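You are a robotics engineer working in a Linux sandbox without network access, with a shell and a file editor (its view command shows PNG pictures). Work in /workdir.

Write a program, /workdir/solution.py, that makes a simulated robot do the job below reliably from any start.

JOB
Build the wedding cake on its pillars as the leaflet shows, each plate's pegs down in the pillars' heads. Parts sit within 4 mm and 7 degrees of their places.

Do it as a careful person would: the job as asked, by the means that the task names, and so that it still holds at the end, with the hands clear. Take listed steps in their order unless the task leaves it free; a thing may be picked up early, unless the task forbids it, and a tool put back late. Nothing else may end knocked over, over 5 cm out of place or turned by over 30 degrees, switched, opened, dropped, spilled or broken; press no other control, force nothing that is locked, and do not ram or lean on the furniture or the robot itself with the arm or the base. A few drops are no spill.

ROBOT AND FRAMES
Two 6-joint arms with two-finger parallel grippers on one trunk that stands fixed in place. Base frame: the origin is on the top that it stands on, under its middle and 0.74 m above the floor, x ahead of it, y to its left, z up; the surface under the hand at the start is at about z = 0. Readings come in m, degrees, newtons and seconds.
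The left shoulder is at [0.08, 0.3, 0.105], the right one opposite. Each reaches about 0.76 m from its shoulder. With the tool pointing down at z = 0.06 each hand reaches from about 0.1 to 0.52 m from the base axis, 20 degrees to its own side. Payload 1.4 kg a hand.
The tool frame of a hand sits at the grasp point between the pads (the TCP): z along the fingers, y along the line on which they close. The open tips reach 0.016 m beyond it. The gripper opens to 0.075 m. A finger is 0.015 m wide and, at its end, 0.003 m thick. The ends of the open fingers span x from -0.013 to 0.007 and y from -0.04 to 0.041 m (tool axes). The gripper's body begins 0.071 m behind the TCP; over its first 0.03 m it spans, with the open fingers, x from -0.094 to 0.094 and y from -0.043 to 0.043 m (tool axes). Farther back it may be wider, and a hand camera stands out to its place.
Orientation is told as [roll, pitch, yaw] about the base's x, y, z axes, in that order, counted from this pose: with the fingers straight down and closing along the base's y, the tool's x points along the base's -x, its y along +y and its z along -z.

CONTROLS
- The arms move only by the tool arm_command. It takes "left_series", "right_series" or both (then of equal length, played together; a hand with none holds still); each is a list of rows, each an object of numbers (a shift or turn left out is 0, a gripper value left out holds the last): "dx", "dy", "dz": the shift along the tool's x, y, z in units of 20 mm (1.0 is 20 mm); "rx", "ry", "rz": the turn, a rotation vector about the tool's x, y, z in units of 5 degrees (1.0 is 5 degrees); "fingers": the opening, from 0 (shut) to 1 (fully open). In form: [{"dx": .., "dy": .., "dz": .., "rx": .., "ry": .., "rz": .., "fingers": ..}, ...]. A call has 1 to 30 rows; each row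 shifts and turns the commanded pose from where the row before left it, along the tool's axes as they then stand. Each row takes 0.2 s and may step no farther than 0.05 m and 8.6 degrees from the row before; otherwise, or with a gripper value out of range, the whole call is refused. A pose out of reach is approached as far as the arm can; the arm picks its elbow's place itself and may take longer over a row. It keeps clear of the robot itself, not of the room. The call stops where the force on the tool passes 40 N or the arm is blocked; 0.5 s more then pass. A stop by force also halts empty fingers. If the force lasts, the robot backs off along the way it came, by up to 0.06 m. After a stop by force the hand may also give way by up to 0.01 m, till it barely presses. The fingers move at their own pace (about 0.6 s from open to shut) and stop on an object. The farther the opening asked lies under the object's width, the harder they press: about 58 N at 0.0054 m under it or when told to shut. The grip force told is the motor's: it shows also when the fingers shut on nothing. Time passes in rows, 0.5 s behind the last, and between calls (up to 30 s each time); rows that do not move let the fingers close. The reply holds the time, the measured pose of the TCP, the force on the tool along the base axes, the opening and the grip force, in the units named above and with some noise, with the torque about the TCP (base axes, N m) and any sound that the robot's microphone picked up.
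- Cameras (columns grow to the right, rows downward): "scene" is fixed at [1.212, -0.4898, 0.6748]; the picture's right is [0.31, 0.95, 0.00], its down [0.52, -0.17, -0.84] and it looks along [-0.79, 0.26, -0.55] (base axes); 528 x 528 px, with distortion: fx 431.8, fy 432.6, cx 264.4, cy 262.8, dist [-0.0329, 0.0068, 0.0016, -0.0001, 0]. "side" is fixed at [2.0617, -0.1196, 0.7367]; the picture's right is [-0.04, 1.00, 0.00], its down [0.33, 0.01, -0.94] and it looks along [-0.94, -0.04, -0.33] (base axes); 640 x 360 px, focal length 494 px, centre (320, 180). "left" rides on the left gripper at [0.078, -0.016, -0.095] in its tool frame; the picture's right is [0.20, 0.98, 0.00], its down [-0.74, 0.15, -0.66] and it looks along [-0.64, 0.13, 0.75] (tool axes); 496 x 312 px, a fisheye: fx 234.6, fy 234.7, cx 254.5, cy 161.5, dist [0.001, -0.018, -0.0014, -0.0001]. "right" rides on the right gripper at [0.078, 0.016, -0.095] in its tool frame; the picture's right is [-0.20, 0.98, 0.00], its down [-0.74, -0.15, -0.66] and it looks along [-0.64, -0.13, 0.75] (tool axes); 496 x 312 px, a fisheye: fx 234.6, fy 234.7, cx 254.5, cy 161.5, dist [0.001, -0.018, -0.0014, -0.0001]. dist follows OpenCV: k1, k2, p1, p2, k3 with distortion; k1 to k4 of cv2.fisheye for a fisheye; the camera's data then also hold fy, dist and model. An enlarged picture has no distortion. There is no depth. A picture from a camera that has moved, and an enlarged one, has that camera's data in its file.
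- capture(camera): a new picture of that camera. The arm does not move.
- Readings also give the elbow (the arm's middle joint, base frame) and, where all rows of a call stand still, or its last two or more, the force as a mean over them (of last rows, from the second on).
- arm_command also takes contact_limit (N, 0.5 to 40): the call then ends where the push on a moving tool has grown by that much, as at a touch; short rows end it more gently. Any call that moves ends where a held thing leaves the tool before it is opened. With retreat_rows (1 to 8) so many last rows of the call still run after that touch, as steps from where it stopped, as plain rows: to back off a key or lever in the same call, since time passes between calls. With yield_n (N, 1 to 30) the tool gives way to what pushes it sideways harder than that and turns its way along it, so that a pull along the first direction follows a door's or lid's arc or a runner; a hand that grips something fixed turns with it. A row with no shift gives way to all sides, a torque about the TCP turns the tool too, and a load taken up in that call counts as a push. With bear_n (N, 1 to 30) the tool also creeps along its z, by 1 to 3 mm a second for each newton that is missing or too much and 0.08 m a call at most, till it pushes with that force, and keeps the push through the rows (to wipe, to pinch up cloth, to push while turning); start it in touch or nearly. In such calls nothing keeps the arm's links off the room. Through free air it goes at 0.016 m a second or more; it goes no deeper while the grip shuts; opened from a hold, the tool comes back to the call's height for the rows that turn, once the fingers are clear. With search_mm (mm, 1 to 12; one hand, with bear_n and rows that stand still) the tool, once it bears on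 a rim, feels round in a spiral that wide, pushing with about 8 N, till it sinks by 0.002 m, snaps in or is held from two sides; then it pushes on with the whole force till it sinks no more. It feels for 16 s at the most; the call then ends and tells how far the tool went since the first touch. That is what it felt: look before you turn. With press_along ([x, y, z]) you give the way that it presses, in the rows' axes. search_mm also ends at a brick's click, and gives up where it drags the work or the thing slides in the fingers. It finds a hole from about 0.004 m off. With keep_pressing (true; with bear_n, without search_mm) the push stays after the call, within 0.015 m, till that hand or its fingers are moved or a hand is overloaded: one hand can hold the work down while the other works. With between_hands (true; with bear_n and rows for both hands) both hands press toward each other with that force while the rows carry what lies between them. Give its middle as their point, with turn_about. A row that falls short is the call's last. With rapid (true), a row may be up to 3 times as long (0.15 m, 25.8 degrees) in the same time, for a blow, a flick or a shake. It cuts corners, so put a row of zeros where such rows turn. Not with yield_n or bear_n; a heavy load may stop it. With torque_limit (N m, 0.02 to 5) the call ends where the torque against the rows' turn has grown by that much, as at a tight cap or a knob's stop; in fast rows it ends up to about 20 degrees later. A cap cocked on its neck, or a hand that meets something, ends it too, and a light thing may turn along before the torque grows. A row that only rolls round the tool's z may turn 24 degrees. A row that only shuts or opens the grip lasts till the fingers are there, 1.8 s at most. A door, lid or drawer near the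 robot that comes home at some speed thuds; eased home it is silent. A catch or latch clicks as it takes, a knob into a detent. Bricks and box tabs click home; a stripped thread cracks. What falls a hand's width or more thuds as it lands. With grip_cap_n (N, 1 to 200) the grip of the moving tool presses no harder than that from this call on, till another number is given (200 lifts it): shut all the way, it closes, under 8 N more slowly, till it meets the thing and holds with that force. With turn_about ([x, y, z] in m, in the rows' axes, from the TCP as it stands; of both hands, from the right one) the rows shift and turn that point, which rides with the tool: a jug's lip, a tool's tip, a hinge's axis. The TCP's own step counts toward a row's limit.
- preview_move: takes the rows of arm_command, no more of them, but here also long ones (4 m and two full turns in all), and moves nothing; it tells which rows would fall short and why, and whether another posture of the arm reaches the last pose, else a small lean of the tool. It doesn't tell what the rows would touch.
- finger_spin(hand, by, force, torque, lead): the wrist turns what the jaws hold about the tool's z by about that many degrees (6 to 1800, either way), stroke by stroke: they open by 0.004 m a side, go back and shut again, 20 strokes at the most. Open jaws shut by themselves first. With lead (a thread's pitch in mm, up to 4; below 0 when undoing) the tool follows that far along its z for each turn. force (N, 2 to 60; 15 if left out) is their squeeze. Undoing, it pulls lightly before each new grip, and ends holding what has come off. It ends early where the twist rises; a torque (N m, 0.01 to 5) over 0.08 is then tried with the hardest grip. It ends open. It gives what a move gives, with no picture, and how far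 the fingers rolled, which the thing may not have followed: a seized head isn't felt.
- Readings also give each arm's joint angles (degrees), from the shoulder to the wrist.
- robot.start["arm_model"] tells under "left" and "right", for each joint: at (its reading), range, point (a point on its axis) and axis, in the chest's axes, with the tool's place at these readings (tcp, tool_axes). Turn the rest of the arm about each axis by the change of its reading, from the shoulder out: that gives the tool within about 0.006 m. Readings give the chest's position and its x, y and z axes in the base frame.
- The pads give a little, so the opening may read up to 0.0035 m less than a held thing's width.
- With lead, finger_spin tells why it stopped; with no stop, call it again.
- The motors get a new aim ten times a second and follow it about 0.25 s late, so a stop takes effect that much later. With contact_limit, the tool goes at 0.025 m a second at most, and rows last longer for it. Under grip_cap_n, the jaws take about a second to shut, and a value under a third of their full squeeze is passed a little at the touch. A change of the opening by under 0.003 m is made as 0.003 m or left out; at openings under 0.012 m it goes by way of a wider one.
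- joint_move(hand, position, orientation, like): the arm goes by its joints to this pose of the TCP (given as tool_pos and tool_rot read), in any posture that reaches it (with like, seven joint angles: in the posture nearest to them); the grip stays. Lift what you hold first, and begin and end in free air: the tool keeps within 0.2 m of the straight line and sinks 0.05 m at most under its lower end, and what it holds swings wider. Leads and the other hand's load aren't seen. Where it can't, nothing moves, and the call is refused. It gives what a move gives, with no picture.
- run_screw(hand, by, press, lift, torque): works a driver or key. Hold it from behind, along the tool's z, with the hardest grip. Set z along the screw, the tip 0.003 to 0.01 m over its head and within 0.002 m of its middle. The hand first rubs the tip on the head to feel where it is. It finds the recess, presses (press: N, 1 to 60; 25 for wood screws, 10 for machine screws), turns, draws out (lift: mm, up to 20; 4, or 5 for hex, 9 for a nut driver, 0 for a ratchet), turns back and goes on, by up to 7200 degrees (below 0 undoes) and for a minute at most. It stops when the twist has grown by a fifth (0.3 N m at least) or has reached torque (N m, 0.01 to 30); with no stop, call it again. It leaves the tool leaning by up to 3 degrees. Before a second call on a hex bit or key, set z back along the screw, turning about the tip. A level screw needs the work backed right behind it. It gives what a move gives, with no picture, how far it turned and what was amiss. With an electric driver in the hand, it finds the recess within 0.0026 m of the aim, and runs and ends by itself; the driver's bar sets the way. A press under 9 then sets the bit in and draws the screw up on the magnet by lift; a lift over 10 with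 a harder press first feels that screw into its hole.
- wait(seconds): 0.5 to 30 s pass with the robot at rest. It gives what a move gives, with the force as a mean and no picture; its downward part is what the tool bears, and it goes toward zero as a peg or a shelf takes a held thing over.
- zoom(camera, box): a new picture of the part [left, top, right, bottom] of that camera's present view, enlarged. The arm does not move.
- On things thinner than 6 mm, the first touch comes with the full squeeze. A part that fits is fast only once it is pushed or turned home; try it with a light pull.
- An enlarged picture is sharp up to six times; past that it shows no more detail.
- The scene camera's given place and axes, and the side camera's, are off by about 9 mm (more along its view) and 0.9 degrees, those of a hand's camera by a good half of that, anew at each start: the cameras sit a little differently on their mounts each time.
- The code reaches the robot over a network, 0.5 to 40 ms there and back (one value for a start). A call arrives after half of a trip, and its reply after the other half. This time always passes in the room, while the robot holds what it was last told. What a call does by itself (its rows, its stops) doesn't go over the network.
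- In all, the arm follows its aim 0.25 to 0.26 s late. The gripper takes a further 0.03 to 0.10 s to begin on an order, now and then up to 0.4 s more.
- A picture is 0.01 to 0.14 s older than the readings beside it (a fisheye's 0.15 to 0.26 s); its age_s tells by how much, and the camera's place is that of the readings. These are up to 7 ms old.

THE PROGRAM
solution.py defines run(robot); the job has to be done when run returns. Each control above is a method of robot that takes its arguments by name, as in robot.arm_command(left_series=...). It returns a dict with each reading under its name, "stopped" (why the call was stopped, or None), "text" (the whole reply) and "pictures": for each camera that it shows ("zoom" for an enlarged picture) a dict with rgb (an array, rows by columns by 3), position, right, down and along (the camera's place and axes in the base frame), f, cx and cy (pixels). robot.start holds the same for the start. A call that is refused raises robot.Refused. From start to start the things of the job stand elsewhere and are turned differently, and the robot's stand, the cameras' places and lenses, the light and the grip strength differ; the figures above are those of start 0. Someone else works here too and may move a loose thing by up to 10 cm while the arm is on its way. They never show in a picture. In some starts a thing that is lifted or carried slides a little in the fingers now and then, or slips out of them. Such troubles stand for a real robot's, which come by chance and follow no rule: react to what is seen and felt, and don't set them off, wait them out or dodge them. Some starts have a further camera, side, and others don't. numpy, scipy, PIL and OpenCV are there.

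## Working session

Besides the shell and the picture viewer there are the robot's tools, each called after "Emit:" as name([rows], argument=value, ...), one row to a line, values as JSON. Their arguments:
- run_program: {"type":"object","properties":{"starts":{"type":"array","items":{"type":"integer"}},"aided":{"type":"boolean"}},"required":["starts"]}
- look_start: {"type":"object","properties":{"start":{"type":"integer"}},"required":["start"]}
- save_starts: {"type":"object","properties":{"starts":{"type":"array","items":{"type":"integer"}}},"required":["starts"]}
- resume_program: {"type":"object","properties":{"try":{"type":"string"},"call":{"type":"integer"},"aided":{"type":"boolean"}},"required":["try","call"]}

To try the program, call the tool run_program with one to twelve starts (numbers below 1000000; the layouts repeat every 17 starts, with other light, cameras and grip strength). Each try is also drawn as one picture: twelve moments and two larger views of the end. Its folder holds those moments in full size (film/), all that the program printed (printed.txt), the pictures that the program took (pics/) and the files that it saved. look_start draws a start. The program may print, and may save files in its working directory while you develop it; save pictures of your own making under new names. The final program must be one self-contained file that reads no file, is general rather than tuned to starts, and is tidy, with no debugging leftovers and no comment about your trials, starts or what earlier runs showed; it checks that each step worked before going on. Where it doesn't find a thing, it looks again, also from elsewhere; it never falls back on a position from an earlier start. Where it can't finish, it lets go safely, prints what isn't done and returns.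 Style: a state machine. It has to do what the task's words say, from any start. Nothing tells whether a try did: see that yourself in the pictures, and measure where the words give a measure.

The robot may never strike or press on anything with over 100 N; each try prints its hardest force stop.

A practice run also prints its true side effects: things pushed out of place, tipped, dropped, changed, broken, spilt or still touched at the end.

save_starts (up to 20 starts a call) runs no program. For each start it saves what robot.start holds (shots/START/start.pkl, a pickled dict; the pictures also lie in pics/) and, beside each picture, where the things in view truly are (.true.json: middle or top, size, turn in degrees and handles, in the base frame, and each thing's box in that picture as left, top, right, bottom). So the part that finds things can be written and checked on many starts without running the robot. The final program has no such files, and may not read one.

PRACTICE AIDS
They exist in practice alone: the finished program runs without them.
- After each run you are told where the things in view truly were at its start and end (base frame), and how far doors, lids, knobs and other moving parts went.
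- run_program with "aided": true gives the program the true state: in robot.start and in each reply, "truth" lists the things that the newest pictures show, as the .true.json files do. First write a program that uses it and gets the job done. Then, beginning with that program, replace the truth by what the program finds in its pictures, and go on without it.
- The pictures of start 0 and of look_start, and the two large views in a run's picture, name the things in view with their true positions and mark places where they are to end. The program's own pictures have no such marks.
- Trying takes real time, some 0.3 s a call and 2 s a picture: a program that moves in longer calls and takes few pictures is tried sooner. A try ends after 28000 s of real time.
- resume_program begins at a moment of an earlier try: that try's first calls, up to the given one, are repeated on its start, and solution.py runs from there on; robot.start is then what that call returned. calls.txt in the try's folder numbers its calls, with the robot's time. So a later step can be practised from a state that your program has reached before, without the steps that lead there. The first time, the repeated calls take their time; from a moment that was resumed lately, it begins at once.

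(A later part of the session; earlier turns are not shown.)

View /tmp/m1.png

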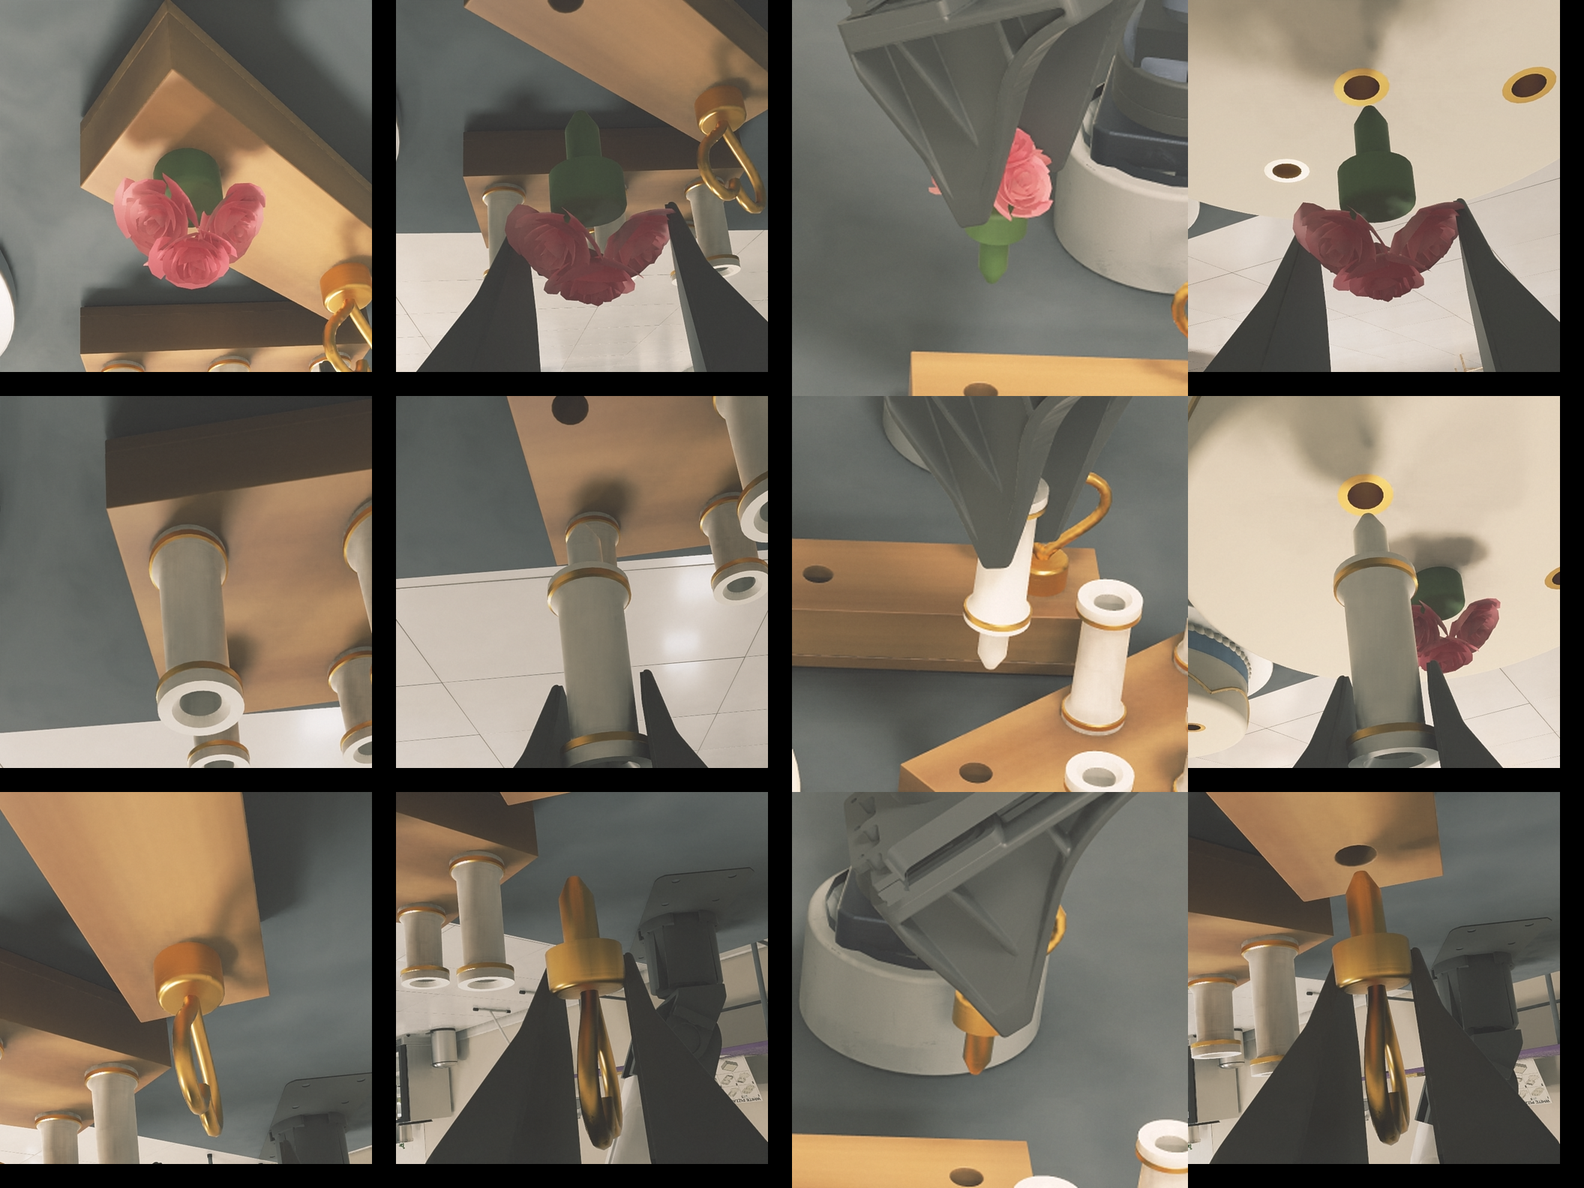

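```bash
cd /workdir; cat src/a_geom.py src/b_kin.py
```

```text
"""Builds the tiered wedding cake of the leaflet with the right arm.

All poses are 4x4 matrices in metres. Things are located by matching the edges of their shapes in
enlarged pictures, and the arm's readings are corrected by a calibration made on the bottom tier.
"""
import itertools
from collections import namedtuple

import cv2
import numpy as np
from scipy.ndimage import gaussian_filter1d
from scipy.optimize import least_squares
from scipy.spatial.transform import Rotation

MM = 0.001
DEG = np.pi / 180
X, Y, Z = np.eye(3)


class Trouble(Exception):
    """A step did not go as planned and may be tried again."""


# ---------------------------------------------------------------- poses

def rot(vector):
    return Rotation.from_rotvec(vector).as_matrix()


def frame(position=(0, 0, 0), rotation=np.eye(3)):
    position, rotation = np.asarray(position, float), np.asarray(rotation, float)
    pose = np.zeros(np.broadcast_shapes(position.shape[:-1], rotation.shape[:-2]) + (4, 4))
    pose[..., :3, :3], pose[..., :3, 3], pose[..., 3, 3] = rotation, position, 1
    return pose


def turn(axis, angle):
    return frame(rotation=rot(np.multiply.outer(angle, axis)))


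def twist(vector):
    return frame(vector[3:], rot(vector[:3]))


def untwist(pose):
    return np.r_[Rotation.from_matrix(pose[:3, :3]).as_rotvec(), pose[:3, 3]]


def inv(pose):
    return np.linalg.inv(pose)


def apply(pose, points):
    return points @ np.swapaxes(pose[..., :3, :3], -1, -2) + pose[..., None, :3, 3]


def origin(pose):
    return pose[..., :3, 3]


def yaw_of(pose):
    return np.arctan2(pose[..., 1, 0], pose[..., 0, 0])


def lean_of(pose):
    return np.arccos(np.clip(pose[2, 2], -1, 1))


def standing(position, yaw=0.0):
    return frame(position) @ turn(Z, yaw)


def pointing(azimuth, tilt, roll=0.0):
    """Tool orientation with the fingers `tilt` off straight down, towards `azimuth`."""
    return turn(Z, azimuth) @ turn(Y, np.pi - tilt) @ turn(Z, roll)


def between(start, end, share):
    step = untwist(inv(start) @ end)
    return start @ twist(step * share)


def wrap(angle, period=2 * np.pi):
    return (angle + period / 2) % period - period / 2


def radial(angles):
    return np.stack([np.cos(angles), np.sin(angles), np.zeros_like(angles)], -1)


def norm(vectors):
    return np.linalg.norm(vectors, axis=-1)


def grid(*axes):
    """All combinations of the values, one array for each axis."""
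    return np.array(list(itertools.product(*axes)), float).T


# ---------------------------------------------------------------- the arm's geometry

class Kinematics:
    """Closed-form kinematics of the right arm: a turret, three pitch joints, wrist yaw and roll."""

    def __init__(self, model, chest):
        joints = [0, 1, 3, 4, 5, 6]
        at = np.radians(model["at"])[joints]
        point = np.array(model["point"])[joints] + chest
        axis = np.array(model["axis"])[joints]
        self.limits = np.radians(model["range"])[joints]
        self.foot = point[0] * [1, 1, 0]
        wrist = point[5] + axis[5] * ((point[4] - point[5]) @ axis[5])
        chain = np.array([point[1], point[2], point[3], wrist]) - self.foot
        plane = np.c_[chain @ radial(at[0]), chain[:, 2]]
        links = np.diff(plane, axis=0)
        self.shoulder, self.lengths = plane[0], norm(links)
        self.bends = np.arctan2(*links.T) - np.cumsum(at[1:4])
        self.hand = np.array(model["tool_axes"]) @ (np.array(model["tcp"]) + chest - wrist)

    def joints(self, q):
        """Shoulder, elbow, forearm's end and wrist centre, and the frame that the hand rolls in."""
        q = np.asarray(q)
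        pitch = np.cumsum(q[..., 1:4], -1)
        links = self.lengths[:, None] * np.stack([np.sin(pitch + self.bends), np.cos(pitch + self.bends)], -1)
        plane = self.shoulder + np.concatenate([0 * links[..., :1, :], np.cumsum(links, -2)], -2)
        points = self.foot + plane[..., :1] * radial(q[..., :1]) + plane[..., 1:] * Z
        wrist = standing(points[..., 3, :], q[..., 0]) @ turn(Y, pitch[..., 2]) @ turn(X, q[..., 4] - np.pi / 2)
        return points, wrist

    def forward(self, q):
        return self.joints(q)[1] @ turn(Z, np.asarray(q)[..., 5]) @ frame(self.hand)

    def inverse(self, pose):
        """Joint angles for the poses; NaN where the arm is too short."""
        wrist = origin(pose @ frame(-self.hand)) - self.foot
        turret = np.arctan2(wrist[..., 1], wrist[..., 0])
        m = turn(Z, -turret) @ pose
        pitch = np.arctan2(m[..., 0, 2], m[..., 2, 2]) % (2 * np.pi)
        upper, fore, last = self.lengths
        out = norm(wrist[..., :2]) - self.shoulder[0] - last * np.sin(pitch + self.bends[2])
        up = wrist[..., 2] - self.shoulder[1] - last * np.cos(pitch + self.bends[2])
        with np.errstate(invalid="ignore"):
            fold = np.arccos((out ** 2 + up ** 2 - upper ** 2 - fore ** 2) / (2 * upper * fore))
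        lift = np.arctan2(out, up) - np.arctan2(fore * np.sin(fold), upper + fore * np.cos(fold))
        q2 = lift - self.bends[0]
        q3 = lift + fold - self.bends[1] - q2
        return np.stack([turret, q2, q3, wrap(pitch - q2 - q3), np.arccos(np.clip(m[..., 1, 2], -1, 1)),
                         np.arctan2(m[..., 1, 0], m[..., 1, 1])], -1)

    def slack(self, q):
        """The angle left to the nearest joint limit; below zero where the pose is out of reach."""
        return np.nan_to_num(np.minimum(q - self.limits[:, 0], self.limits[:, 1] - q).min(-1), nan=-1)

    def gravity(self, q):
        """Torques of the arm's own weight at its joints (N m), from rough masses."""
        points, wrist = self.joints(q)
        masses = [(1, 1.4, points[:2].mean(0)), (2, 1.0, points[1:3].mean(0)), (3, 0.8, points[3]),
                  (5, 0.9, points[3] + 0.06 * wrist[:3, 2])]
        pivots = [self.foot, *points, points[3]]
        axes = [Z] + [radial(q[0] + np.pi / 2)] * 3 + [wrist[:3, 0], wrist[:3, 2]]
        return np.array([sum(axes[j] @ np.cross(at - pivots[j], -9.81 * mass * Z)
                             for last, mass, at in masses if j <= last) for j in range(6)])


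FINGER = np.array([  # along the tool's z: the far edge in x and the thickness; the near edge is straight
    [16, -6, 3], [8, -12, 4.5], [-2, -20, 6], [-12, -28, 8], [-30, -42, 16], [-45, -60, 22], [-58, -95, 24],
    [-71, -95, 24]]) * MM
FINGER_EDGE = 7 * MM


def finger_points(opening, side):
    return np.array([[x, side * (opening / 2 + y), z] for z, far, thick in FINGER
                     for x in np.linspace(far, FINGER_EDGE, 2 + int(-far / 0.02)) for y in (0, thick)])


def hand_spheres():
    """Rail, motor, camera and its stalk as rows of x, y, z and radius in the tool's frame."""
    rail = [[x, y, z, 0] for x in np.linspace(-95, 7, 6) for y in (-43, 0, 43) for z in (-71, -92)]
    motor = [[-44, 0, z, 31] for z in (-105, -130, -155, -180)] + [[-85, 0, -102, 18]]
    camera = [[86, 18, -106, 22]] + [[x, x / 6, -122, 7] for x in (0, 20, 40, 60)]
    return np.array(rail + motor + camera) * MM


HAND_SPHERES = hand_spheres()


def arm_spheres(kinematics, q):
    """The links from the elbow on and the hand without its fingers, for each row of joint angles."""
    points, wrist = kinematics.joints(q)
    share = np.linspace(0.3, 1, 5)[:, None]
    forearm = points[:, None, 1] + share * (points[:, None, 2] - points[:, None, 1])
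    motor = apply(wrist, np.array([[-0.065, 0, 0], [-0.065, 0, -0.035]]))
    hand = apply(kinematics.forward(q), HAND_SPHERES[:, :3])
    return np.concatenate([forearm, motor, hand], 1), np.r_[[0.04] * 7, HAND_SPHERES[:, 3]]


class Post(namedtuple("Post", "centre radius low high")):
    """An upright cylinder."""

    def distance(self, points):
        out = np.hypot(points[..., 0] - self.centre[0], points[..., 1] - self.centre[1]) - self.radius
        return outside(out, np.maximum(points[..., 2] - self.high, self.low - points[..., 2]))

    def hides(self, points, eye):
        ray, start = eye - points, (points - self.centre)[:, :2]
        a, b = (ray[:, :2] ** 2).sum(1) + 1e-12, (start * ray[:, :2]).sum(1)
        root = np.sqrt(np.maximum(b * b - a * ((start ** 2).sum(1) - self.radius ** 2), 0))
        levels = np.sort((np.array([[self.low], [self.high]]) - points[:, 2]) / (ray[:, 2] + 1e-12), 0)
        enters = np.maximum(np.maximum((-b - root) / a, levels[0]), 0)
        return enters < np.minimum(np.minimum((-b + root) / a, levels[1]), 1)


class Slab(namedtuple("Slab", "pose half")):
    """A box about the pose's origin."""

    def distance(self, points):
        beyond = np.abs((points - origin(self.pose)) @ self.pose[:3, :3]) - self.half
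        return outside(outside(beyond[..., 0], beyond[..., 1]), beyond[..., 2])


def outside(a, b):
    return np.hypot(np.maximum(a, 0), np.maximum(b, 0)) + np.minimum(np.maximum(a, b), 0)


def clearance(points, radii, solids):
    """Least gap between each set of spheres and the solids."""
    return np.min([(solid.distance(points) - radii).min(-1) for solid in solids], 0)
```

```bash
cd /workdir; cat src/c_shapes.py src/d_vision.py
```

```text
# ---------------------------------------------------------------- shapes

ANY = np.zeros(3)                    # the colour change across an edge, going outwards
LIGHTER = np.ones(3) / 3
WARMER = np.array([1.0, 0.0, -1.0])
BLUER = np.array([0.0, 0.0, 1.0])

Edges = namedtuple("Edges", "points tangents normals colours")


class Outline:
    """Collects samples of the edges that a shape shows to an eye, in the shape's own frame."""

    def __init__(self, eye):
        self.eye, self.rows = eye, []

    def add(self, points, tangents, normals, colour, keep=True):
        row = np.stack(np.broadcast_arrays(points, tangents, normals, colour), 1)
        self.rows.append(row[np.broadcast_to(keep, len(row))])

    def facing(self, points, normals):
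        return ((self.eye - points) * normals).sum(-1) / norm(self.eye - points)

    def circle(self, centre, radius, count, colour, on_wall=False):
        """A colour border on a level face, or one that runs round an upright wall."""
        out = radial(np.arange(count) * 2 * np.pi / count)
        points = centre + radius * out
        face, across = (out, Z) if on_wall else (Z, out)
        self.add(points, np.cross(Z, out), across, colour, self.facing(points, face) > 0.12)

    def rim(self, centre, radius, fillet, side, count, colour=ANY):
        """The silhouette of a cylinder's rounded upper (side 1) or lower (side -1) rim."""
        out = radial(np.arange(count) * 2 * np.pi / count)
        core = centre + (radius - fillet) * out - side * fillet * Z
        ahead, up = ((self.eye - core) * out).sum(1), side * (self.eye - core)[:, 2]
        slope = np.arctan2(up, ahead) - np.sign(up) * np.arccos(np.minimum(fillet / np.hypot(ahead, up), 1))
        normals = out * np.cos(slope)[:, None] + side * Z * np.sin(slope)[:, None]
        self.add(core + fillet * normals, np.cross(Z, out), normals, colour, (slope >= 0) & (slope <= np.pi / 2))

    def flanks(self, foot, radius, height, count, colour=ANY):
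        """The two silhouette lines of an upright cylinder."""
        away = (self.eye - foot)[:2]
        if norm(away) > 1.1 * radius:
            for side in (-1, 1):
                out = radial(np.arctan2(away[1], away[0]) + side * np.arccos(radius / norm(away)))
                self.line(foot + radius * out, foot + radius * out + height * Z, out, count, colour)

    def line(self, start, end, normal, count, colour=ANY):
        share = (np.arange(count)[:, None] + 0.5) / count
        self.add(start + share * (end - start), (end - start) / norm(end - start), normal, colour)

    def edges(self, solids=()):
        rows = np.concatenate(self.rows)
        for solid in solids:
            rows = rows[~solid.hides(rows[:, 0], self.eye)]
        return Edges(*rows.swapaxes(0, 1))


SOCKET_BORE, SOCKET_RING = 5.6 * MM, 8.7 * MM
THIRDS = radial(np.radians([90, 210, 330]))


class Tier(namedtuple("Tier", "name radius height ribbon plate under deck sockets pegs")):
    """A cake on its plate. The frame's origin is at table level, below the middle."""

    def body(self):
        return [Post(0 * Z, self.radius, self.deck, self.height), Post(0 * Z, self.plate, self.under, self.deck)]

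    def outline(self, eye):
        """The edges that look the same however the tier is turned."""
        sketch = Outline(eye)
        count = int(1500 * self.radius) + 40
        sketch.circle(self.ribbon * Z, self.radius + 0.3 * MM, count, WARMER, on_wall=True)
        sketch.rim(self.height * Z, self.radius, 5 * MM, 1, count)
        sketch.flanks((self.ribbon + 2 * MM) * Z, self.radius, self.height - self.ribbon - 7 * MM, 8)
        sketch.rim(self.deck * Z, self.plate, 1 * MM, 1, count)
        sketch.rim(self.under * Z, self.plate, 1 * MM, -1, count)
        return sketch.edges([Post(0 * Z, self.radius - 2 * MM, self.deck, self.height - 2 * MM),
                             Post(0 * Z, self.radius + 4 * MM, self.deck, self.deck + 5 * MM)])

    def marks(self, eye):
        """The edges that tell how the tier is turned."""
        sketch = Outline(eye)
        for socket in self.sockets:
            sketch.circle(socket, SOCKET_BORE, 20, LIGHTER)
            sketch.circle(socket, SOCKET_RING, 20, BLUER)
        return sketch.edges()

    def edges(self, eye):
        return joined(self.outline(eye), self.marks(eye))


def joined(*edges):
    return Edges(*map(np.concatenate, zip(*edges)))


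BOTTOM = Tier("bottom tier", 100 * MM, 72 * MM, 28.4 * MM, 122 * MM, 0.0, 10 * MM,
              np.r_[55 * THIRDS + 72 * Z, [72 * Z]] * MM, np.zeros((0, 3)))
MIDDLE = Tier("middle tier", 68 * MM, 67 * MM, 33.4 * MM, 86 * MM, 11 * MM, 17 * MM,
              (34 * THIRDS + 67 * Z) * MM, 55 * MM * THIRDS)
TOP = Tier("top tier", 40 * MM, 62 * MM, 33.6 * MM, 58 * MM, 11 * MM, 17 * MM,
           np.array([62 * MM * Z]), 34 * MM * THIRDS)


def finger_edges(opening):
    """The outline of the fingers' ends as the hand's camera sees it, in the tool's frame."""
    def shape(eye):
        sketch = Outline(eye)
        for side in (-1, 1):
            def stroke(start, end, normal, count):
                ends = (np.array([start, end]) * MM + opening / 2 * Y) * [1, side, 1]
                sketch.line(*ends, normal * [1, side, 1], count, LIGHTER)
            stroke((7, 3.2, 14), (7, 6.7, -6), Y, 16)
            stroke((7, 8.7, -14), (7, 17.5, -35), Y, 16)
            stroke((6.9, 1, 16), (6.9, 2, 16), Z, 3)
            if opening / 2 - side * eye[1] > 8 * MM:
                stroke((4, 0.15, 16), (-4, 0.15, 16), -Y, 6)
                stroke((-7.4, 0.15, 13), (-25.5, 0.15, -10), -Y, 16)
        return sketch.edges()
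    return shape


# ---------------------------------------------------------------- finding shapes in pictures

class View:
    """An enlarged picture, its camera's pose, and what stands between the camera and the things."""

    def __init__(self, picture, pose):
        self.image = picture["rgb"].astype(np.float32)
        self.focal = picture["f"]
        self.centre = np.array([picture["cx"], picture["cy"]]) - 0.5
        self.pose = pose
        self.covered = np.zeros(self.image.shape[:2], np.uint8)
        self.solids = []

    def local(self, points):
        return (points - origin(self.pose)) @ self.pose[:3, :3]

    def project(self, points):
        local = self.local(points)
        return self.centre + self.focal * local[..., :2] / np.maximum(local[..., 2:], 1 * MM)

    def pixel_size(self, point):
        return self.local(point)[2] / self.focal

    def cover(self, points):
        """Marks the convex hull of the points as hidden."""
        corners = np.clip(self.project(points), -5000, 5000).astype(np.int32)
        cv2.fillConvexPoly(self.covered, cv2.convexHull(corners), 1)

    def inside(self, pixels):
        return ((pixels > 3) & (pixels < np.array(self.covered.shape[::-1]) - 4)).all(-1)

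    def trace(self, edges, pose):
        """Where the edge samples fall in the picture, and their unit normals there."""
        pixels, along, across = (self.project(apply(pose, edges.points + 1e-4 * step))
                                 for step in (0, edges.tangents, edges.normals))
        normals = (along - pixels)[..., ::-1] * [1, -1]
        side = np.sign((normals * (across - pixels)).sum(-1))
        return pixels, normals * (side / (norm(normals) + 1e-12))[..., None]

    def visible(self, shape, pose):
        """The shape's edge samples that lie in the picture with nothing in front of them."""
        edges = shape(origin(inv(pose) @ self.pose))
        points = apply(pose, edges.points)
        pixels = self.project(points)
        keep = self.inside(pixels) & (self.local(points)[:, 2] > 20 * MM)
        keep[keep] = self.covered[tuple(pixels[keep].astype(int).T[::-1])] == 0
        for solid in self.solids:
            keep &= ~solid.hides(points, origin(self.pose))
        return Edges(*(part[keep] for part in edges))

    def nearest_edges(self, pixels, normals, colours, reach):
        """Searches along each normal; gives the offset of the best edge and its contrast."""
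        steps = np.arange(-reach - 3, reach + 3.01, 0.5)
        lines = pixels[:, None] + steps[:, None] * normals[:, None]
        aside = (normals[:, ::-1] * [1, -1])[:, None]
        profile = sum(cv2.remap(self.image, (lines + k * aside).astype(np.float32), None, cv2.INTER_LINEAR,
                                borderMode=cv2.BORDER_REPLICATE) for k in (-1, 0, 1)) / 3
        slope = contrast(2 * gaussian_filter1d(profile, 1.6, axis=1, order=1), colours[:, None])[:, 5:-5]
        left, mid, right, steps = slope[:, :-2], slope[:, 1:-1], slope[:, 2:], steps[6:-6]
        merit = np.where((mid >= left) & (mid > right), mid * np.exp(-0.8 * (steps / reach) ** 2), -1)
        best = np.arange(len(merit)), merit.argmax(1)
        bend = np.minimum(left[best] - 2 * mid[best] + right[best], -1e-6)
        return steps[best[1]] + np.clip(0.25 * (left[best] - right[best]) / bend, -0.5, 0.5), merit[best]


def contrast(gradient, colours):
    return np.where(colours.any(-1), (gradient * colours).sum(-1), norm(gradient) / 1.7)


def sweep(view, shape, pose, moves, blur):
    """Scores the shape at each of the poses `pose @ move`, in a picture blurred by `blur` metres."""
    sigma = max(blur / view.pixel_size(origin(pose)), 0.8)
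    smooth = cv2.GaussianBlur(view.image, (0, 0), sigma)
    slopes = [cv2.Sobel(smooth, -1, *order) * (sigma / 8) * (1 - view.covered[..., None])
              for order in ((1, 0), (0, 1))]
    edges = shape(origin(inv(pose) @ view.pose))
    scores = []
    for poses in np.array_split(pose @ moves, len(moves) // 500 + 1):
        pixels, normals = (part.astype(np.float32) for part in view.trace(edges, poses))
        gx, gy = (cv2.remap(slope, pixels, None, cv2.INTER_LINEAR) for slope in slopes)
        nx, ny = normals[..., :1], normals[..., 1:]
        value = contrast(gx * nx + gy * ny, edges.colours) - contrast(gx * ny - gy * nx, ANY)
        scores.append(np.tanh(value / 6).mean(1))
    return np.concatenate(scores)


Fit = namedtuple("Fit", "pose information support count")


def fit(views, shape, pose, spread, prior=None, reaches=(16, 10, 6, 4, 3, 2)):
    """Draws the shape onto the edges in the views. `spread` tells how far each of the six freedoms of
    its frame may stray from the prior pose; `support` is the share of its edges that were found."""
    prior = pose if prior is None else prior
    stiffness = np.diag(np.asarray(spread, float) ** -2)
    for reach in reaches:
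        slopes, offsets, count = [np.zeros((0, 6))], [np.zeros(0)], 0
        for view in views:
            edges = view.visible(shape, pose)
            points = edges.points
            count += len(points)
            if len(points):
                pixels, normals = view.trace(edges, pose)
                offset, strength = view.nearest_edges(pixels, normals, edges.colours, reach)
                local = view.local(apply(pose, points))
                push = np.c_[normals, -(normals * local[:, :2]).sum(1) / local[:, 2]] * view.focal / local[:, 2:]
                push = push @ (inv(pose) @ view.pose)[:3, :3].T
                slopes.append(np.c_[np.cross(points, push), push][strength > 2])
                offsets.append(offset[strength > 2])
        slope, offset, step = np.concatenate(slopes), np.concatenate(offsets), np.zeros(6)
        strayed = untwist(inv(prior) @ pose)
        for scale in np.geomspace(reach / 2, reach / 5, 5):
            weight = 1 / (1 + ((offset - slope @ step) / scale) ** 2) / (reach / 2) ** 2
            information = slope.T @ (weight[:, None] * slope)
            step = np.linalg.solve(information + stiffness, slope.T @ (weight * offset) - stiffness @ strayed)
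        pose = pose @ twist(step)
    return Fit(pose, information, (np.abs(offset - slope @ step) < 0.8).sum() / max(count, 1), count)
```

```bash
cd /workdir; cat src/e_arm.py src/f_eyes.py; cat dev/mk.sh dev/devhooks.py dev/x0.py dev/lib.py
```

```text
# ---------------------------------------------------------------- calibration

Sighting = namedtuple("Sighting", "name camera joints seen weight")


class Calibration:
    """The errors of the readings: of both cameras' places, the arm's foot and its joints."""

    SCENE, MOUNT, FOOT, OFFSET, SAG = (slice(6 * i, 6 * i + 6) for i in range(5))
    SPREAD = np.r_[[0.015] * 3, [0.012] * 3, [0.008] * 3, [0.004] * 3, 0.01, 0.01, 1e-6, 1e-6, 1e-6, 0.004,
                   [0.04] * 6, 1e-6, 0.001, 0.001, 0.005, 0.007, 1e-6]

    def __init__(self, kinematics):
        self.kinematics = kinematics
        self.errors = np.zeros(30)
        self.sightings = []

    def tool(self, q, errors=None):
        """The true pose of the tool at these joint readings."""
        errors = self.errors if errors is None else errors
        bent = q + errors[self.OFFSET] + errors[self.SAG] * self.kinematics.gravity(q)
        foot = frame(self.kinematics.foot)
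        return foot @ twist(errors[self.FOOT]) @ inv(foot) @ self.kinematics.forward(bent)

    def reading_for(self, pose):
        """The pose that the readings show when the tool truly has this pose."""
        guess = pose
        for _ in range(4):
            q = self.kinematics.inverse(guess)
            if np.isnan(q).any():
                raise Trouble("a pose is out of reach")
            guess = pose @ inv(self.tool(q)) @ guess
        return guess

    def camera(self, stated, q, errors=None):
        """The true pose of a camera: the scene camera if `q` is None, or else the hand's."""
        errors = self.errors if errors is None else errors
        if q is None:
            return stated @ twist(errors[self.SCENE])
        return self.tool(q, errors) @ inv(self.kinematics.forward(q)) @ stated @ twist(errors[self.MOUNT])

    def add(self, name, view, found):
        """Notes how a thing on the table, or the hand's own fingers (name None), appeared in a view."""
        floor = np.diag([0.1 * DEG] * 3 + [0.5 * MM if name else 0.1 * MM] * 3) ** 2
        covariance = np.linalg.inv(found.information + np.eye(6)) + floor
        weight = np.linalg.cholesky(np.linalg.inv(covariance)).T
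        self.sightings.append(Sighting(name, view.stated, view.joints, inv(view.pose) @ found.pose, weight))

    def solve(self):
        """Finds the errors that explain the sightings; gives the things' poses and the worst misfit."""
        names = sorted({s.name for s in self.sightings if s.name})
        seen = {s.name: self.camera(s.camera, s.joints) @ s.seen for s in self.sightings}
        start = np.array([[*origin(seen[name])[:2], yaw_of(seen[name])] for name in names]).ravel()

        def poses(values):
            return {name: standing([x, y, 0], yaw) for name, (x, y, yaw) in zip(names, values[30:].reshape(-1, 3))}

        def misfits(values):
            errors, things = values[:30], poses(values)
            parts = [s.weight @ untwist(inv(self.camera(s.camera, s.joints, errors) @ s.seen)
                                        @ (things[s.name] if s.name else self.tool(s.joints, errors)))
                     for s in self.sightings]
            return np.concatenate(parts + [errors / self.SPREAD])

        result = least_squares(misfits, np.r_[self.errors, start], loss="soft_l1", f_scale=2, ftol=1e-3,
                               x_scale=np.r_[self.SPREAD, [0.01] * len(start)])
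        self.errors = result.x[:30]
        return poses(result.x), np.abs(result.fun[:-30]).max()


# ---------------------------------------------------------------- moving the arm

FULL_OPENING = 75 * MM


class Arm:
    """Moves the right arm. Poses given to it are true ones; it keeps track of the commanded pose."""

    def __init__(self, robot):
        self.robot, self.reply = robot, robot.start
        self.kinematics = Kinematics(robot.start["arm_model"]["right"], np.array(robot.start["chest position"]))
        self.calibration = Calibration(self.kinematics)
        self.command = self.reading

    @property
    def reading(self):
        angles = Rotation.from_euler("xyz", self.reply["right_tool_rot"], degrees=True)
        return frame(self.reply["right_tool_pos"], angles.as_matrix()) @ turn(Y, np.pi)

    @property
    def joints(self):
        return self.kinematics.inverse(self.reading)

    @property
    def pose(self):
        return self.calibration.tool(self.joints)

    @property
    def opening(self):
        return self.reply["right_grip_width"]

    def play(self, commands, opening=None, **options):
        """Runs through commanded poses, one row each; tells why it stopped early, if it did."""
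        for first in range(0, len(commands), 30):
            rows = []
            for pose in commands[first:first + 30]:
                step = untwist(inv(self.command) @ pose)
                values = np.r_[step[:3] / (5 * DEG), step[3:] / (20 * MM)]
                rows.append(dict(zip(("rx", "ry", "rz", "dx", "dy", "dz"), map(float, values))))
                self.command = pose
            if opening is not None:
                rows[0]["fingers"] = float(opening / FULL_OPENING)
            self.reply = self.robot.arm_command(right_series=rows, **options)
            if self.reply["stopped"] or "out of reach" in self.reply["text"]:
                self.command = self.reading
                return self.reply["stopped"] or "out of reach"
        return None

    def rest(self, rows=1, opening=None, **options):
        return self.play([self.command] * rows, opening, **options)

    def line(self, command, pace):
        """Rows along the straight way to a commanded pose, at most `pace` metres each."""
        step = untwist(inv(self.command) @ command)
        count = int(max(norm(step[3:]) / pace, norm(step[:3]) / min(5 * pace, 7 * DEG))) + 1
        return [between(self.command, command, (i + 1) / count) for i in range(count)]

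    def move(self, pose, pace=20 * MM, **options):
        return self.play(self.line(self.calibration.reading_for(pose), pace), **options)

    def swing(self, pose, pace=30 * MM, **options):
        """Goes to a pose with all joints turning evenly."""
        start, end = self.kinematics.inverse(np.array([self.command, self.calibration.reading_for(pose)]))
        path = self.kinematics.forward(np.linspace(start, end, 41))
        steps = np.array([untwist(inv(a) @ b) for a, b in zip(path, path[1:])])
        count = int(40 * max(norm(steps[:, 3:]).max() / pace, norm(steps[:, :3]).max() / min(5 * pace, 7 * DEG))) + 1
        return self.play(list(self.kinematics.forward(np.linspace(start, end, count + 1)[1:])), **options)

    def settle(self, pose, tolerance=0.6 * MM, tries=4, **options):
        """Trims the command until the joints' friction leaves the tool at the pose."""
        wanted = self.calibration.reading_for(pose)
        for _ in range(tries):
            miss = untwist(inv(self.reading) @ wanted)
            if norm(miss[3:]) < tolerance and norm(miss[:3]) < 1.0 * DEG:
                break
            stopped = self.play(self.line(self.command @ twist(miss * np.repeat([0.6, 0.9], 3)), 10 * MM), **options)
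            if stopped:
                return stopped
        return None

    def shift(self, pose, pace=10 * MM, **options):
        """Moves from where the tool is to a pose nearby, keeping the command's trim."""
        return self.play(self.line(self.command @ inv(self.pose) @ pose, pace), **options)


# ---------------------------------------------------------------- taking pictures

def stated_pose(picture):
    axes = Rotation.from_matrix(np.array([picture["right"], picture["down"], picture["along"]]).T)
    return frame(picture["position"], axes.as_matrix())


class Eyes:
    """Takes enlarged pictures with the scene camera and the right hand's camera."""

    def __init__(self, robot, arm):
        self.robot, self.arm = robot, arm
        self.lenses = robot.start["pictures"]
        self.mount = inv(arm.reading) @ stated_pose(self.lenses["right"])

    def pose(self, camera):
        if camera == "scene":
            return self.arm.calibration.camera(stated_pose(self.lenses["scene"]), None)
        return self.arm.calibration.camera(self.arm.reading @ self.mount, self.arm.joints)

    def box(self, camera, centre, radius):
        """The part of the camera's whole picture that shows a ball of this radius."""
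        lens = self.lenses[camera]
        middle = origin(inv(self.pose(camera)) @ frame(centre))
        sideways = np.linalg.svd(middle[None])[2][1:]
        rays = middle + radius * radial(np.arange(12) * np.pi / 6)[:, :2] @ sideways
        angles = np.arctan2(norm(rays[:, :2]), rays[:, 2])
        spans = angles if lens.get("model") == "fisheye" else np.tan(np.minimum(angles, 1.4))
        pixels = [lens["cx"], lens["cy"]] + lens["f"] * rays[:, :2] * (spans / norm(rays[:, :2]))[:, None]
        size = np.array(lens["rgb"].shape[1::-1])
        low = np.clip(pixels.min(0), 0, size - 24)
        return [int(v) for v in (*low, *np.clip(pixels.max(0), low + 24, size))]

    def look(self, camera, centre, radius):
        picture = self.robot.zoom(camera=camera, box=self.box(camera, centre, radius))["pictures"]["zoom"]
        stated, joints = stated_pose(picture), None if camera == "scene" else self.arm.joints
        view = View(picture, self.arm.calibration.camera(stated, joints))
        view.stated, view.joints = stated, joints
        self.cover_hand(view)
        return view

    def cover_hand(self, view):
        tool, pad = self.arm.pose, 1.0 * MM * np.r_[np.eye(3), -np.eye(3)]
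        for side in (-1, 1):
            finger = finger_points(self.arm.opening, side)
            for near, far in zip(FINGER[:-1, 0], FINGER[1:, 0]):
                piece = finger[(finger[:, 2] <= near) & (finger[:, 2] >= far)]
                view.cover(apply(tool, (piece[:, None] + pad).reshape(-1, 3)))
        view.cover(apply(tool, HAND_SPHERES[HAND_SPHERES[:, 3] == 0, :3]))

#!/bin/bash
cd /workdir; cat src/[a-z]_*.py dev/devhooks.py $(for f in "$@"; do echo dev/$f.py; done) > solution.py; python3 -m py_compile solution.py

# ---- dev hooks
import json as _json, pickle as _pickle, time as _time
from PIL import Image as _Image
np.set_printoptions(precision=4,suppress=True,linewidth=200)
_LOG=open('log.txt','w')
def log(*a): print(*a,file=_LOG); _LOG.flush()
def save(name,view,arm=None,truth=None):
    _Image.fromarray(view.image.astype(np.uint8)).save(name+'.png')
    d=dict(f=view.focal,cx=view.centre[0]+.5,cy=view.centre[1]+.5,pose=view.pose.tolist(),stated=view.stated.tolist(),joints=None if view.joints is None else view.joints.tolist(),truth=truth)
    if arm: d.update(tool=arm.pose.tolist(),reading=arm.reading.tolist(),opening=arm.opening,errors=arm.calibration.errors.tolist())
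    _json.dump(d,open(name+'.json','w'))
def overlay(view,items,scale=1):
    im=cv2.resize(view.image.astype(np.uint8),None,fx=scale,fy=scale,interpolation=cv2.INTER_CUBIC)
    for shape,pose in items:
        e=view.visible(shape,pose)
        if len(e.points):
            for u in view.trace(e,pose)[0]: cv2.circle(im,(int(((u[0]+.5)*scale-.5)*16),int(((u[1]+.5)*scale-.5)*16)),12,(255,0,0),-1,cv2.LINE_AA,4)
    return im
def fmt(T): return f'{np.round(origin(T)*1e3,1)} yaw {np.degrees(yaw_of(T)):.1f} lean {np.degrees(lean_of(T)):.2f}'
def diff(A,B):
    return f'{np.round((origin(A)-origin(B))*1e3,1)} {np.round(np.degrees(Rotation.from_matrix(A[:3,:3]@B[:3,:3].T).as_rotvec()),2)}'
def show(arm,tag=''):
    r=arm.reply; log(tag,'t',r['time'],'p',np.round(origin(arm.pose)*1e3,1),'read-cmd',diff(arm.reading,arm.command),'F',r['right_force'],'T',r['right_torque'],'w',r['right_grip_width'],r['right_finger_force'],r['stopped'] or '')

class Rig:
    def __init__(s,robot):
        s.robot=robot;s.arm=Arm(robot);s.eyes=Eyes(robot,s.arm);s.kin=s.arm.kinematics;s.cal=s.arm.calibration;s.poses={}
        s.tr={}
        for t in robot.start['truth']: s.tr.setdefault(t['name'],[]).append(t)
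    def truth(s,name,cam='scene'):
        return [t for t in s.robot.capture(camera=cam)['truth'] if t['name']==name]
    def true(s,name,i=0):
        t=s.tr[name][i];return standing(np.array(t['centre'])*[1,1,0],np.radians(t['yaw']))
    def solids(s):
        o=[Post(0*Z,9,-1,0),Post(0*Z,.045,0,1)]
        for t in (BOTTOM,MIDDLE,TOP): o+=[b._replace(centre=origin(s.poses[t.name])) for b in t.body()]
        o+=[Slab(s.true('leaflet')@frame(.133*Z)@turn(X,np.arctan2(.265,.193)),np.array([.21,.164,.003]))]
        o+=[Slab(s.true(n),np.array(s.tr[n][0]['size'])/2+[0,0,.072]) for n in('pillar block','trimmings block')]
        return o
    def gap(s,q,w=.075):
        P,r=arm_spheres(s.kin,q);F=apply(s.kin.forward(q),np.r_[finger_points(w,1),finger_points(w,-1)])
        return np.minimum(clearance(P,r,s.solids()),clearance(F,0,s.solids()))
    def park(s): s.arm.swing(frame([.40,-.33,.32])@pointing(0,55*DEG))
    def locate(s,view,tier,pose,span,spread=(.1,.1,.1,.02,.02,.02)):
        x,y=grid(*[np.linspace(-span,span,31)]*2);moves=frame(np.c_[x,y,0*x])
        pose=pose@moves[sweep(view,tier.outline,pose,moves,span/20).argmax()]
        return fit([view],tier.edges,pose,spread)
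    def calibrate(s,n=8):
        arm,cal=s.arm,s.cal
        arm.move(frame(.06*Z)@arm.pose@turn(Y,-10*DEG));s.park();arm.rest()
        for t in (BOTTOM,MIDDLE,TOP):
            T=s.true(t.name.replace(' ',' cake '));v=s.eyes.look('scene',origin(T)+.03*Z,t.plate+.04)
            F=s.locate(v,t,T,.04);cal.add(t.name,v,F);log(t.name,diff(F.pose,T),F.support)
        s.poses,bad=cal.solve();log('scene',bad,cal.errors[:6])
        c=origin(s.poses[BOTTOM.name])+.06*Z
        az,tilt,roll,side,dist=grid(np.arange(-20,81,20),(15,35,55,75),(-80,-40,0,40,80),(-30,0,30),(.21,.27))
        R=pointing(az*DEG,tilt*DEG,roll*DEG);ray=np.c_[np.tan(side*DEG),0*side-.3,0*side+1];ray*=(dist/norm(ray))[:,None]
        T=frame(c-origin(R@s.eyes.mount@frame(ray)))@R;q=s.kin.inverse(T);ok=s.kin.slack(q)>8*DEG
        ok&=(origin(T@s.eyes.mount)[:,2]-c[2]>.5*dist)
        T,q=T[ok],q[ok];ok=s.gap(q)>.06;T,q=T[ok],q[ok];log('views',len(q))
        chosen=[np.argmin(norm(q-np.radians([30,0,85,70,90,0])))]
        while len(chosen)<n: chosen.append(np.argmax(np.min([norm((q-q[i])*[2,2,2,1,1,.7]) for i in chosen],0)))
        first=True
        while chosen:
            i=chosen[0] if first else min(chosen,key=lambda i:norm(q[i]-arm.joints));chosen.remove(i)
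            g=s.gap(np.linspace(arm.joints,q[i],15)).min()
            if g<.04: s.park()
            arm.swing(T[i]);arm.rest()
            v=s.eyes.look('right',c-.02*Z,.14);F=s.locate(v,BOTTOM,s.poses[BOTTOM.name],.04 if first else .025)
            log(np.degrees(q[i]).round(),round(g,3),diff(F.pose,s.poses[BOTTOM.name]),round(F.support,2),F.count)
            if F.support>.5: cal.add(BOTTOM.name,v,F)
            _Image.fromarray(overlay(v,[(BOTTOM.edges,F.pose)])).save(f'c{len(chosen)}.png')
            s.poses,bad=cal.solve();first=False
        R=pointing(30*DEG,10*DEG);T=frame(c+.012*Z-origin(R@s.eyes.mount@frame([0,.01,.22])))@R
        s.park();arm.swing(T);arm.rest()
        v=s.eyes.look('right',origin(arm.pose),.055);v.covered[:]=0
        F=fit([v],finger_edges(arm.opening),arm.pose,[.01]*3+[.004]*3,reaches=(24,16,10,6,3,2));log('fingers',diff(F.pose,arm.pose),F.support)
        cal.add(None,v,F);s.poses,bad=cal.solve();s.park()
        log('bad',bad);log(cal.errors.reshape(5,6)*1e3)
        for t in (BOTTOM,MIDDLE,TOP): log(t.name,diff(s.poses[t.name],s.true(t.name.replace(' ',' cake '))))
    def dump(s): _pickle.dump((s.cal.errors,s.poses),open('cal.pkl','wb'))
    def settle(s,goal,tol=.0008,n=6,gain=1.,rows=1):
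        arm=s.arm;want=s.cal.reading_for(goal);hist=[]
        for i in range(n+1):
            e=origin(want)-origin(arm.reading);w=Rotation.from_matrix(want[:3,:3]@arm.reading[:3,:3].T).as_rotvec();hist.append(round(norm(e)*1e3,1))
            if norm(e)<tol or i==n: break
            arm.play([frame(origin(arm.command)+gain*e,arm.command[:3,:3])]*rows)
        return hist
import glob,json,pickle,sys
from PIL import Image
_src=''.join(open(f).read() for f in sorted(glob.glob('/workdir/src/[a-z]_*.py')))
open('/tmp/_all.py','w').write(_src)
exec(compile(_src,'/tmp/_all.py','exec'))
np.set_printoptions(precision=4,suppress=True,linewidth=200)
def start(s): return pickle.load(open(f'/workdir/shots/{s}/start.pkl','rb'))
def truth(s):
    d={}
    for f in sorted(glob.glob(f'/workdir/shots/{s}/pics/000_*.true.json')):
        for t in json.load(open(f))['things']: d[(t['name'],tuple(np.round(t['centre'],3)))]=t
    o={}
    for t in d.values(): o.setdefault(t['name'],[]).append(t)
    return o
def load(n):
    n=n[:-4] if n.endswith('.png') else n
    d=json.load(open(n+'.json'))
    d['rgb']=np.array(Image.open(n+'.png').convert('RGB'));return d
def mont(out,n,ims):
    ims=[Image.open(f).convert('RGB') if isinstance(f,str) else Image.fromarray(f) for f in ims]
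    w=max(i.width for i in ims); h=max(i.height for i in ims)
    W=Image.new('RGB',(w*n,h*((len(ims)+n-1)//n)))
    for j,im in enumerate(ims): W.paste(im,((j%n)*w,(j//n)*h))
    W.save(out)
import os
_d=os.getcwd();os.chdir('/tmp');exec(open('/workdir/dev/devhooks.py').read());os.chdir(_d)
def lview(n):
    d=load(n);v=View(d,np.array(d['pose']) if 'pose' in d else stated_pose(d));v.d=d;return v
```

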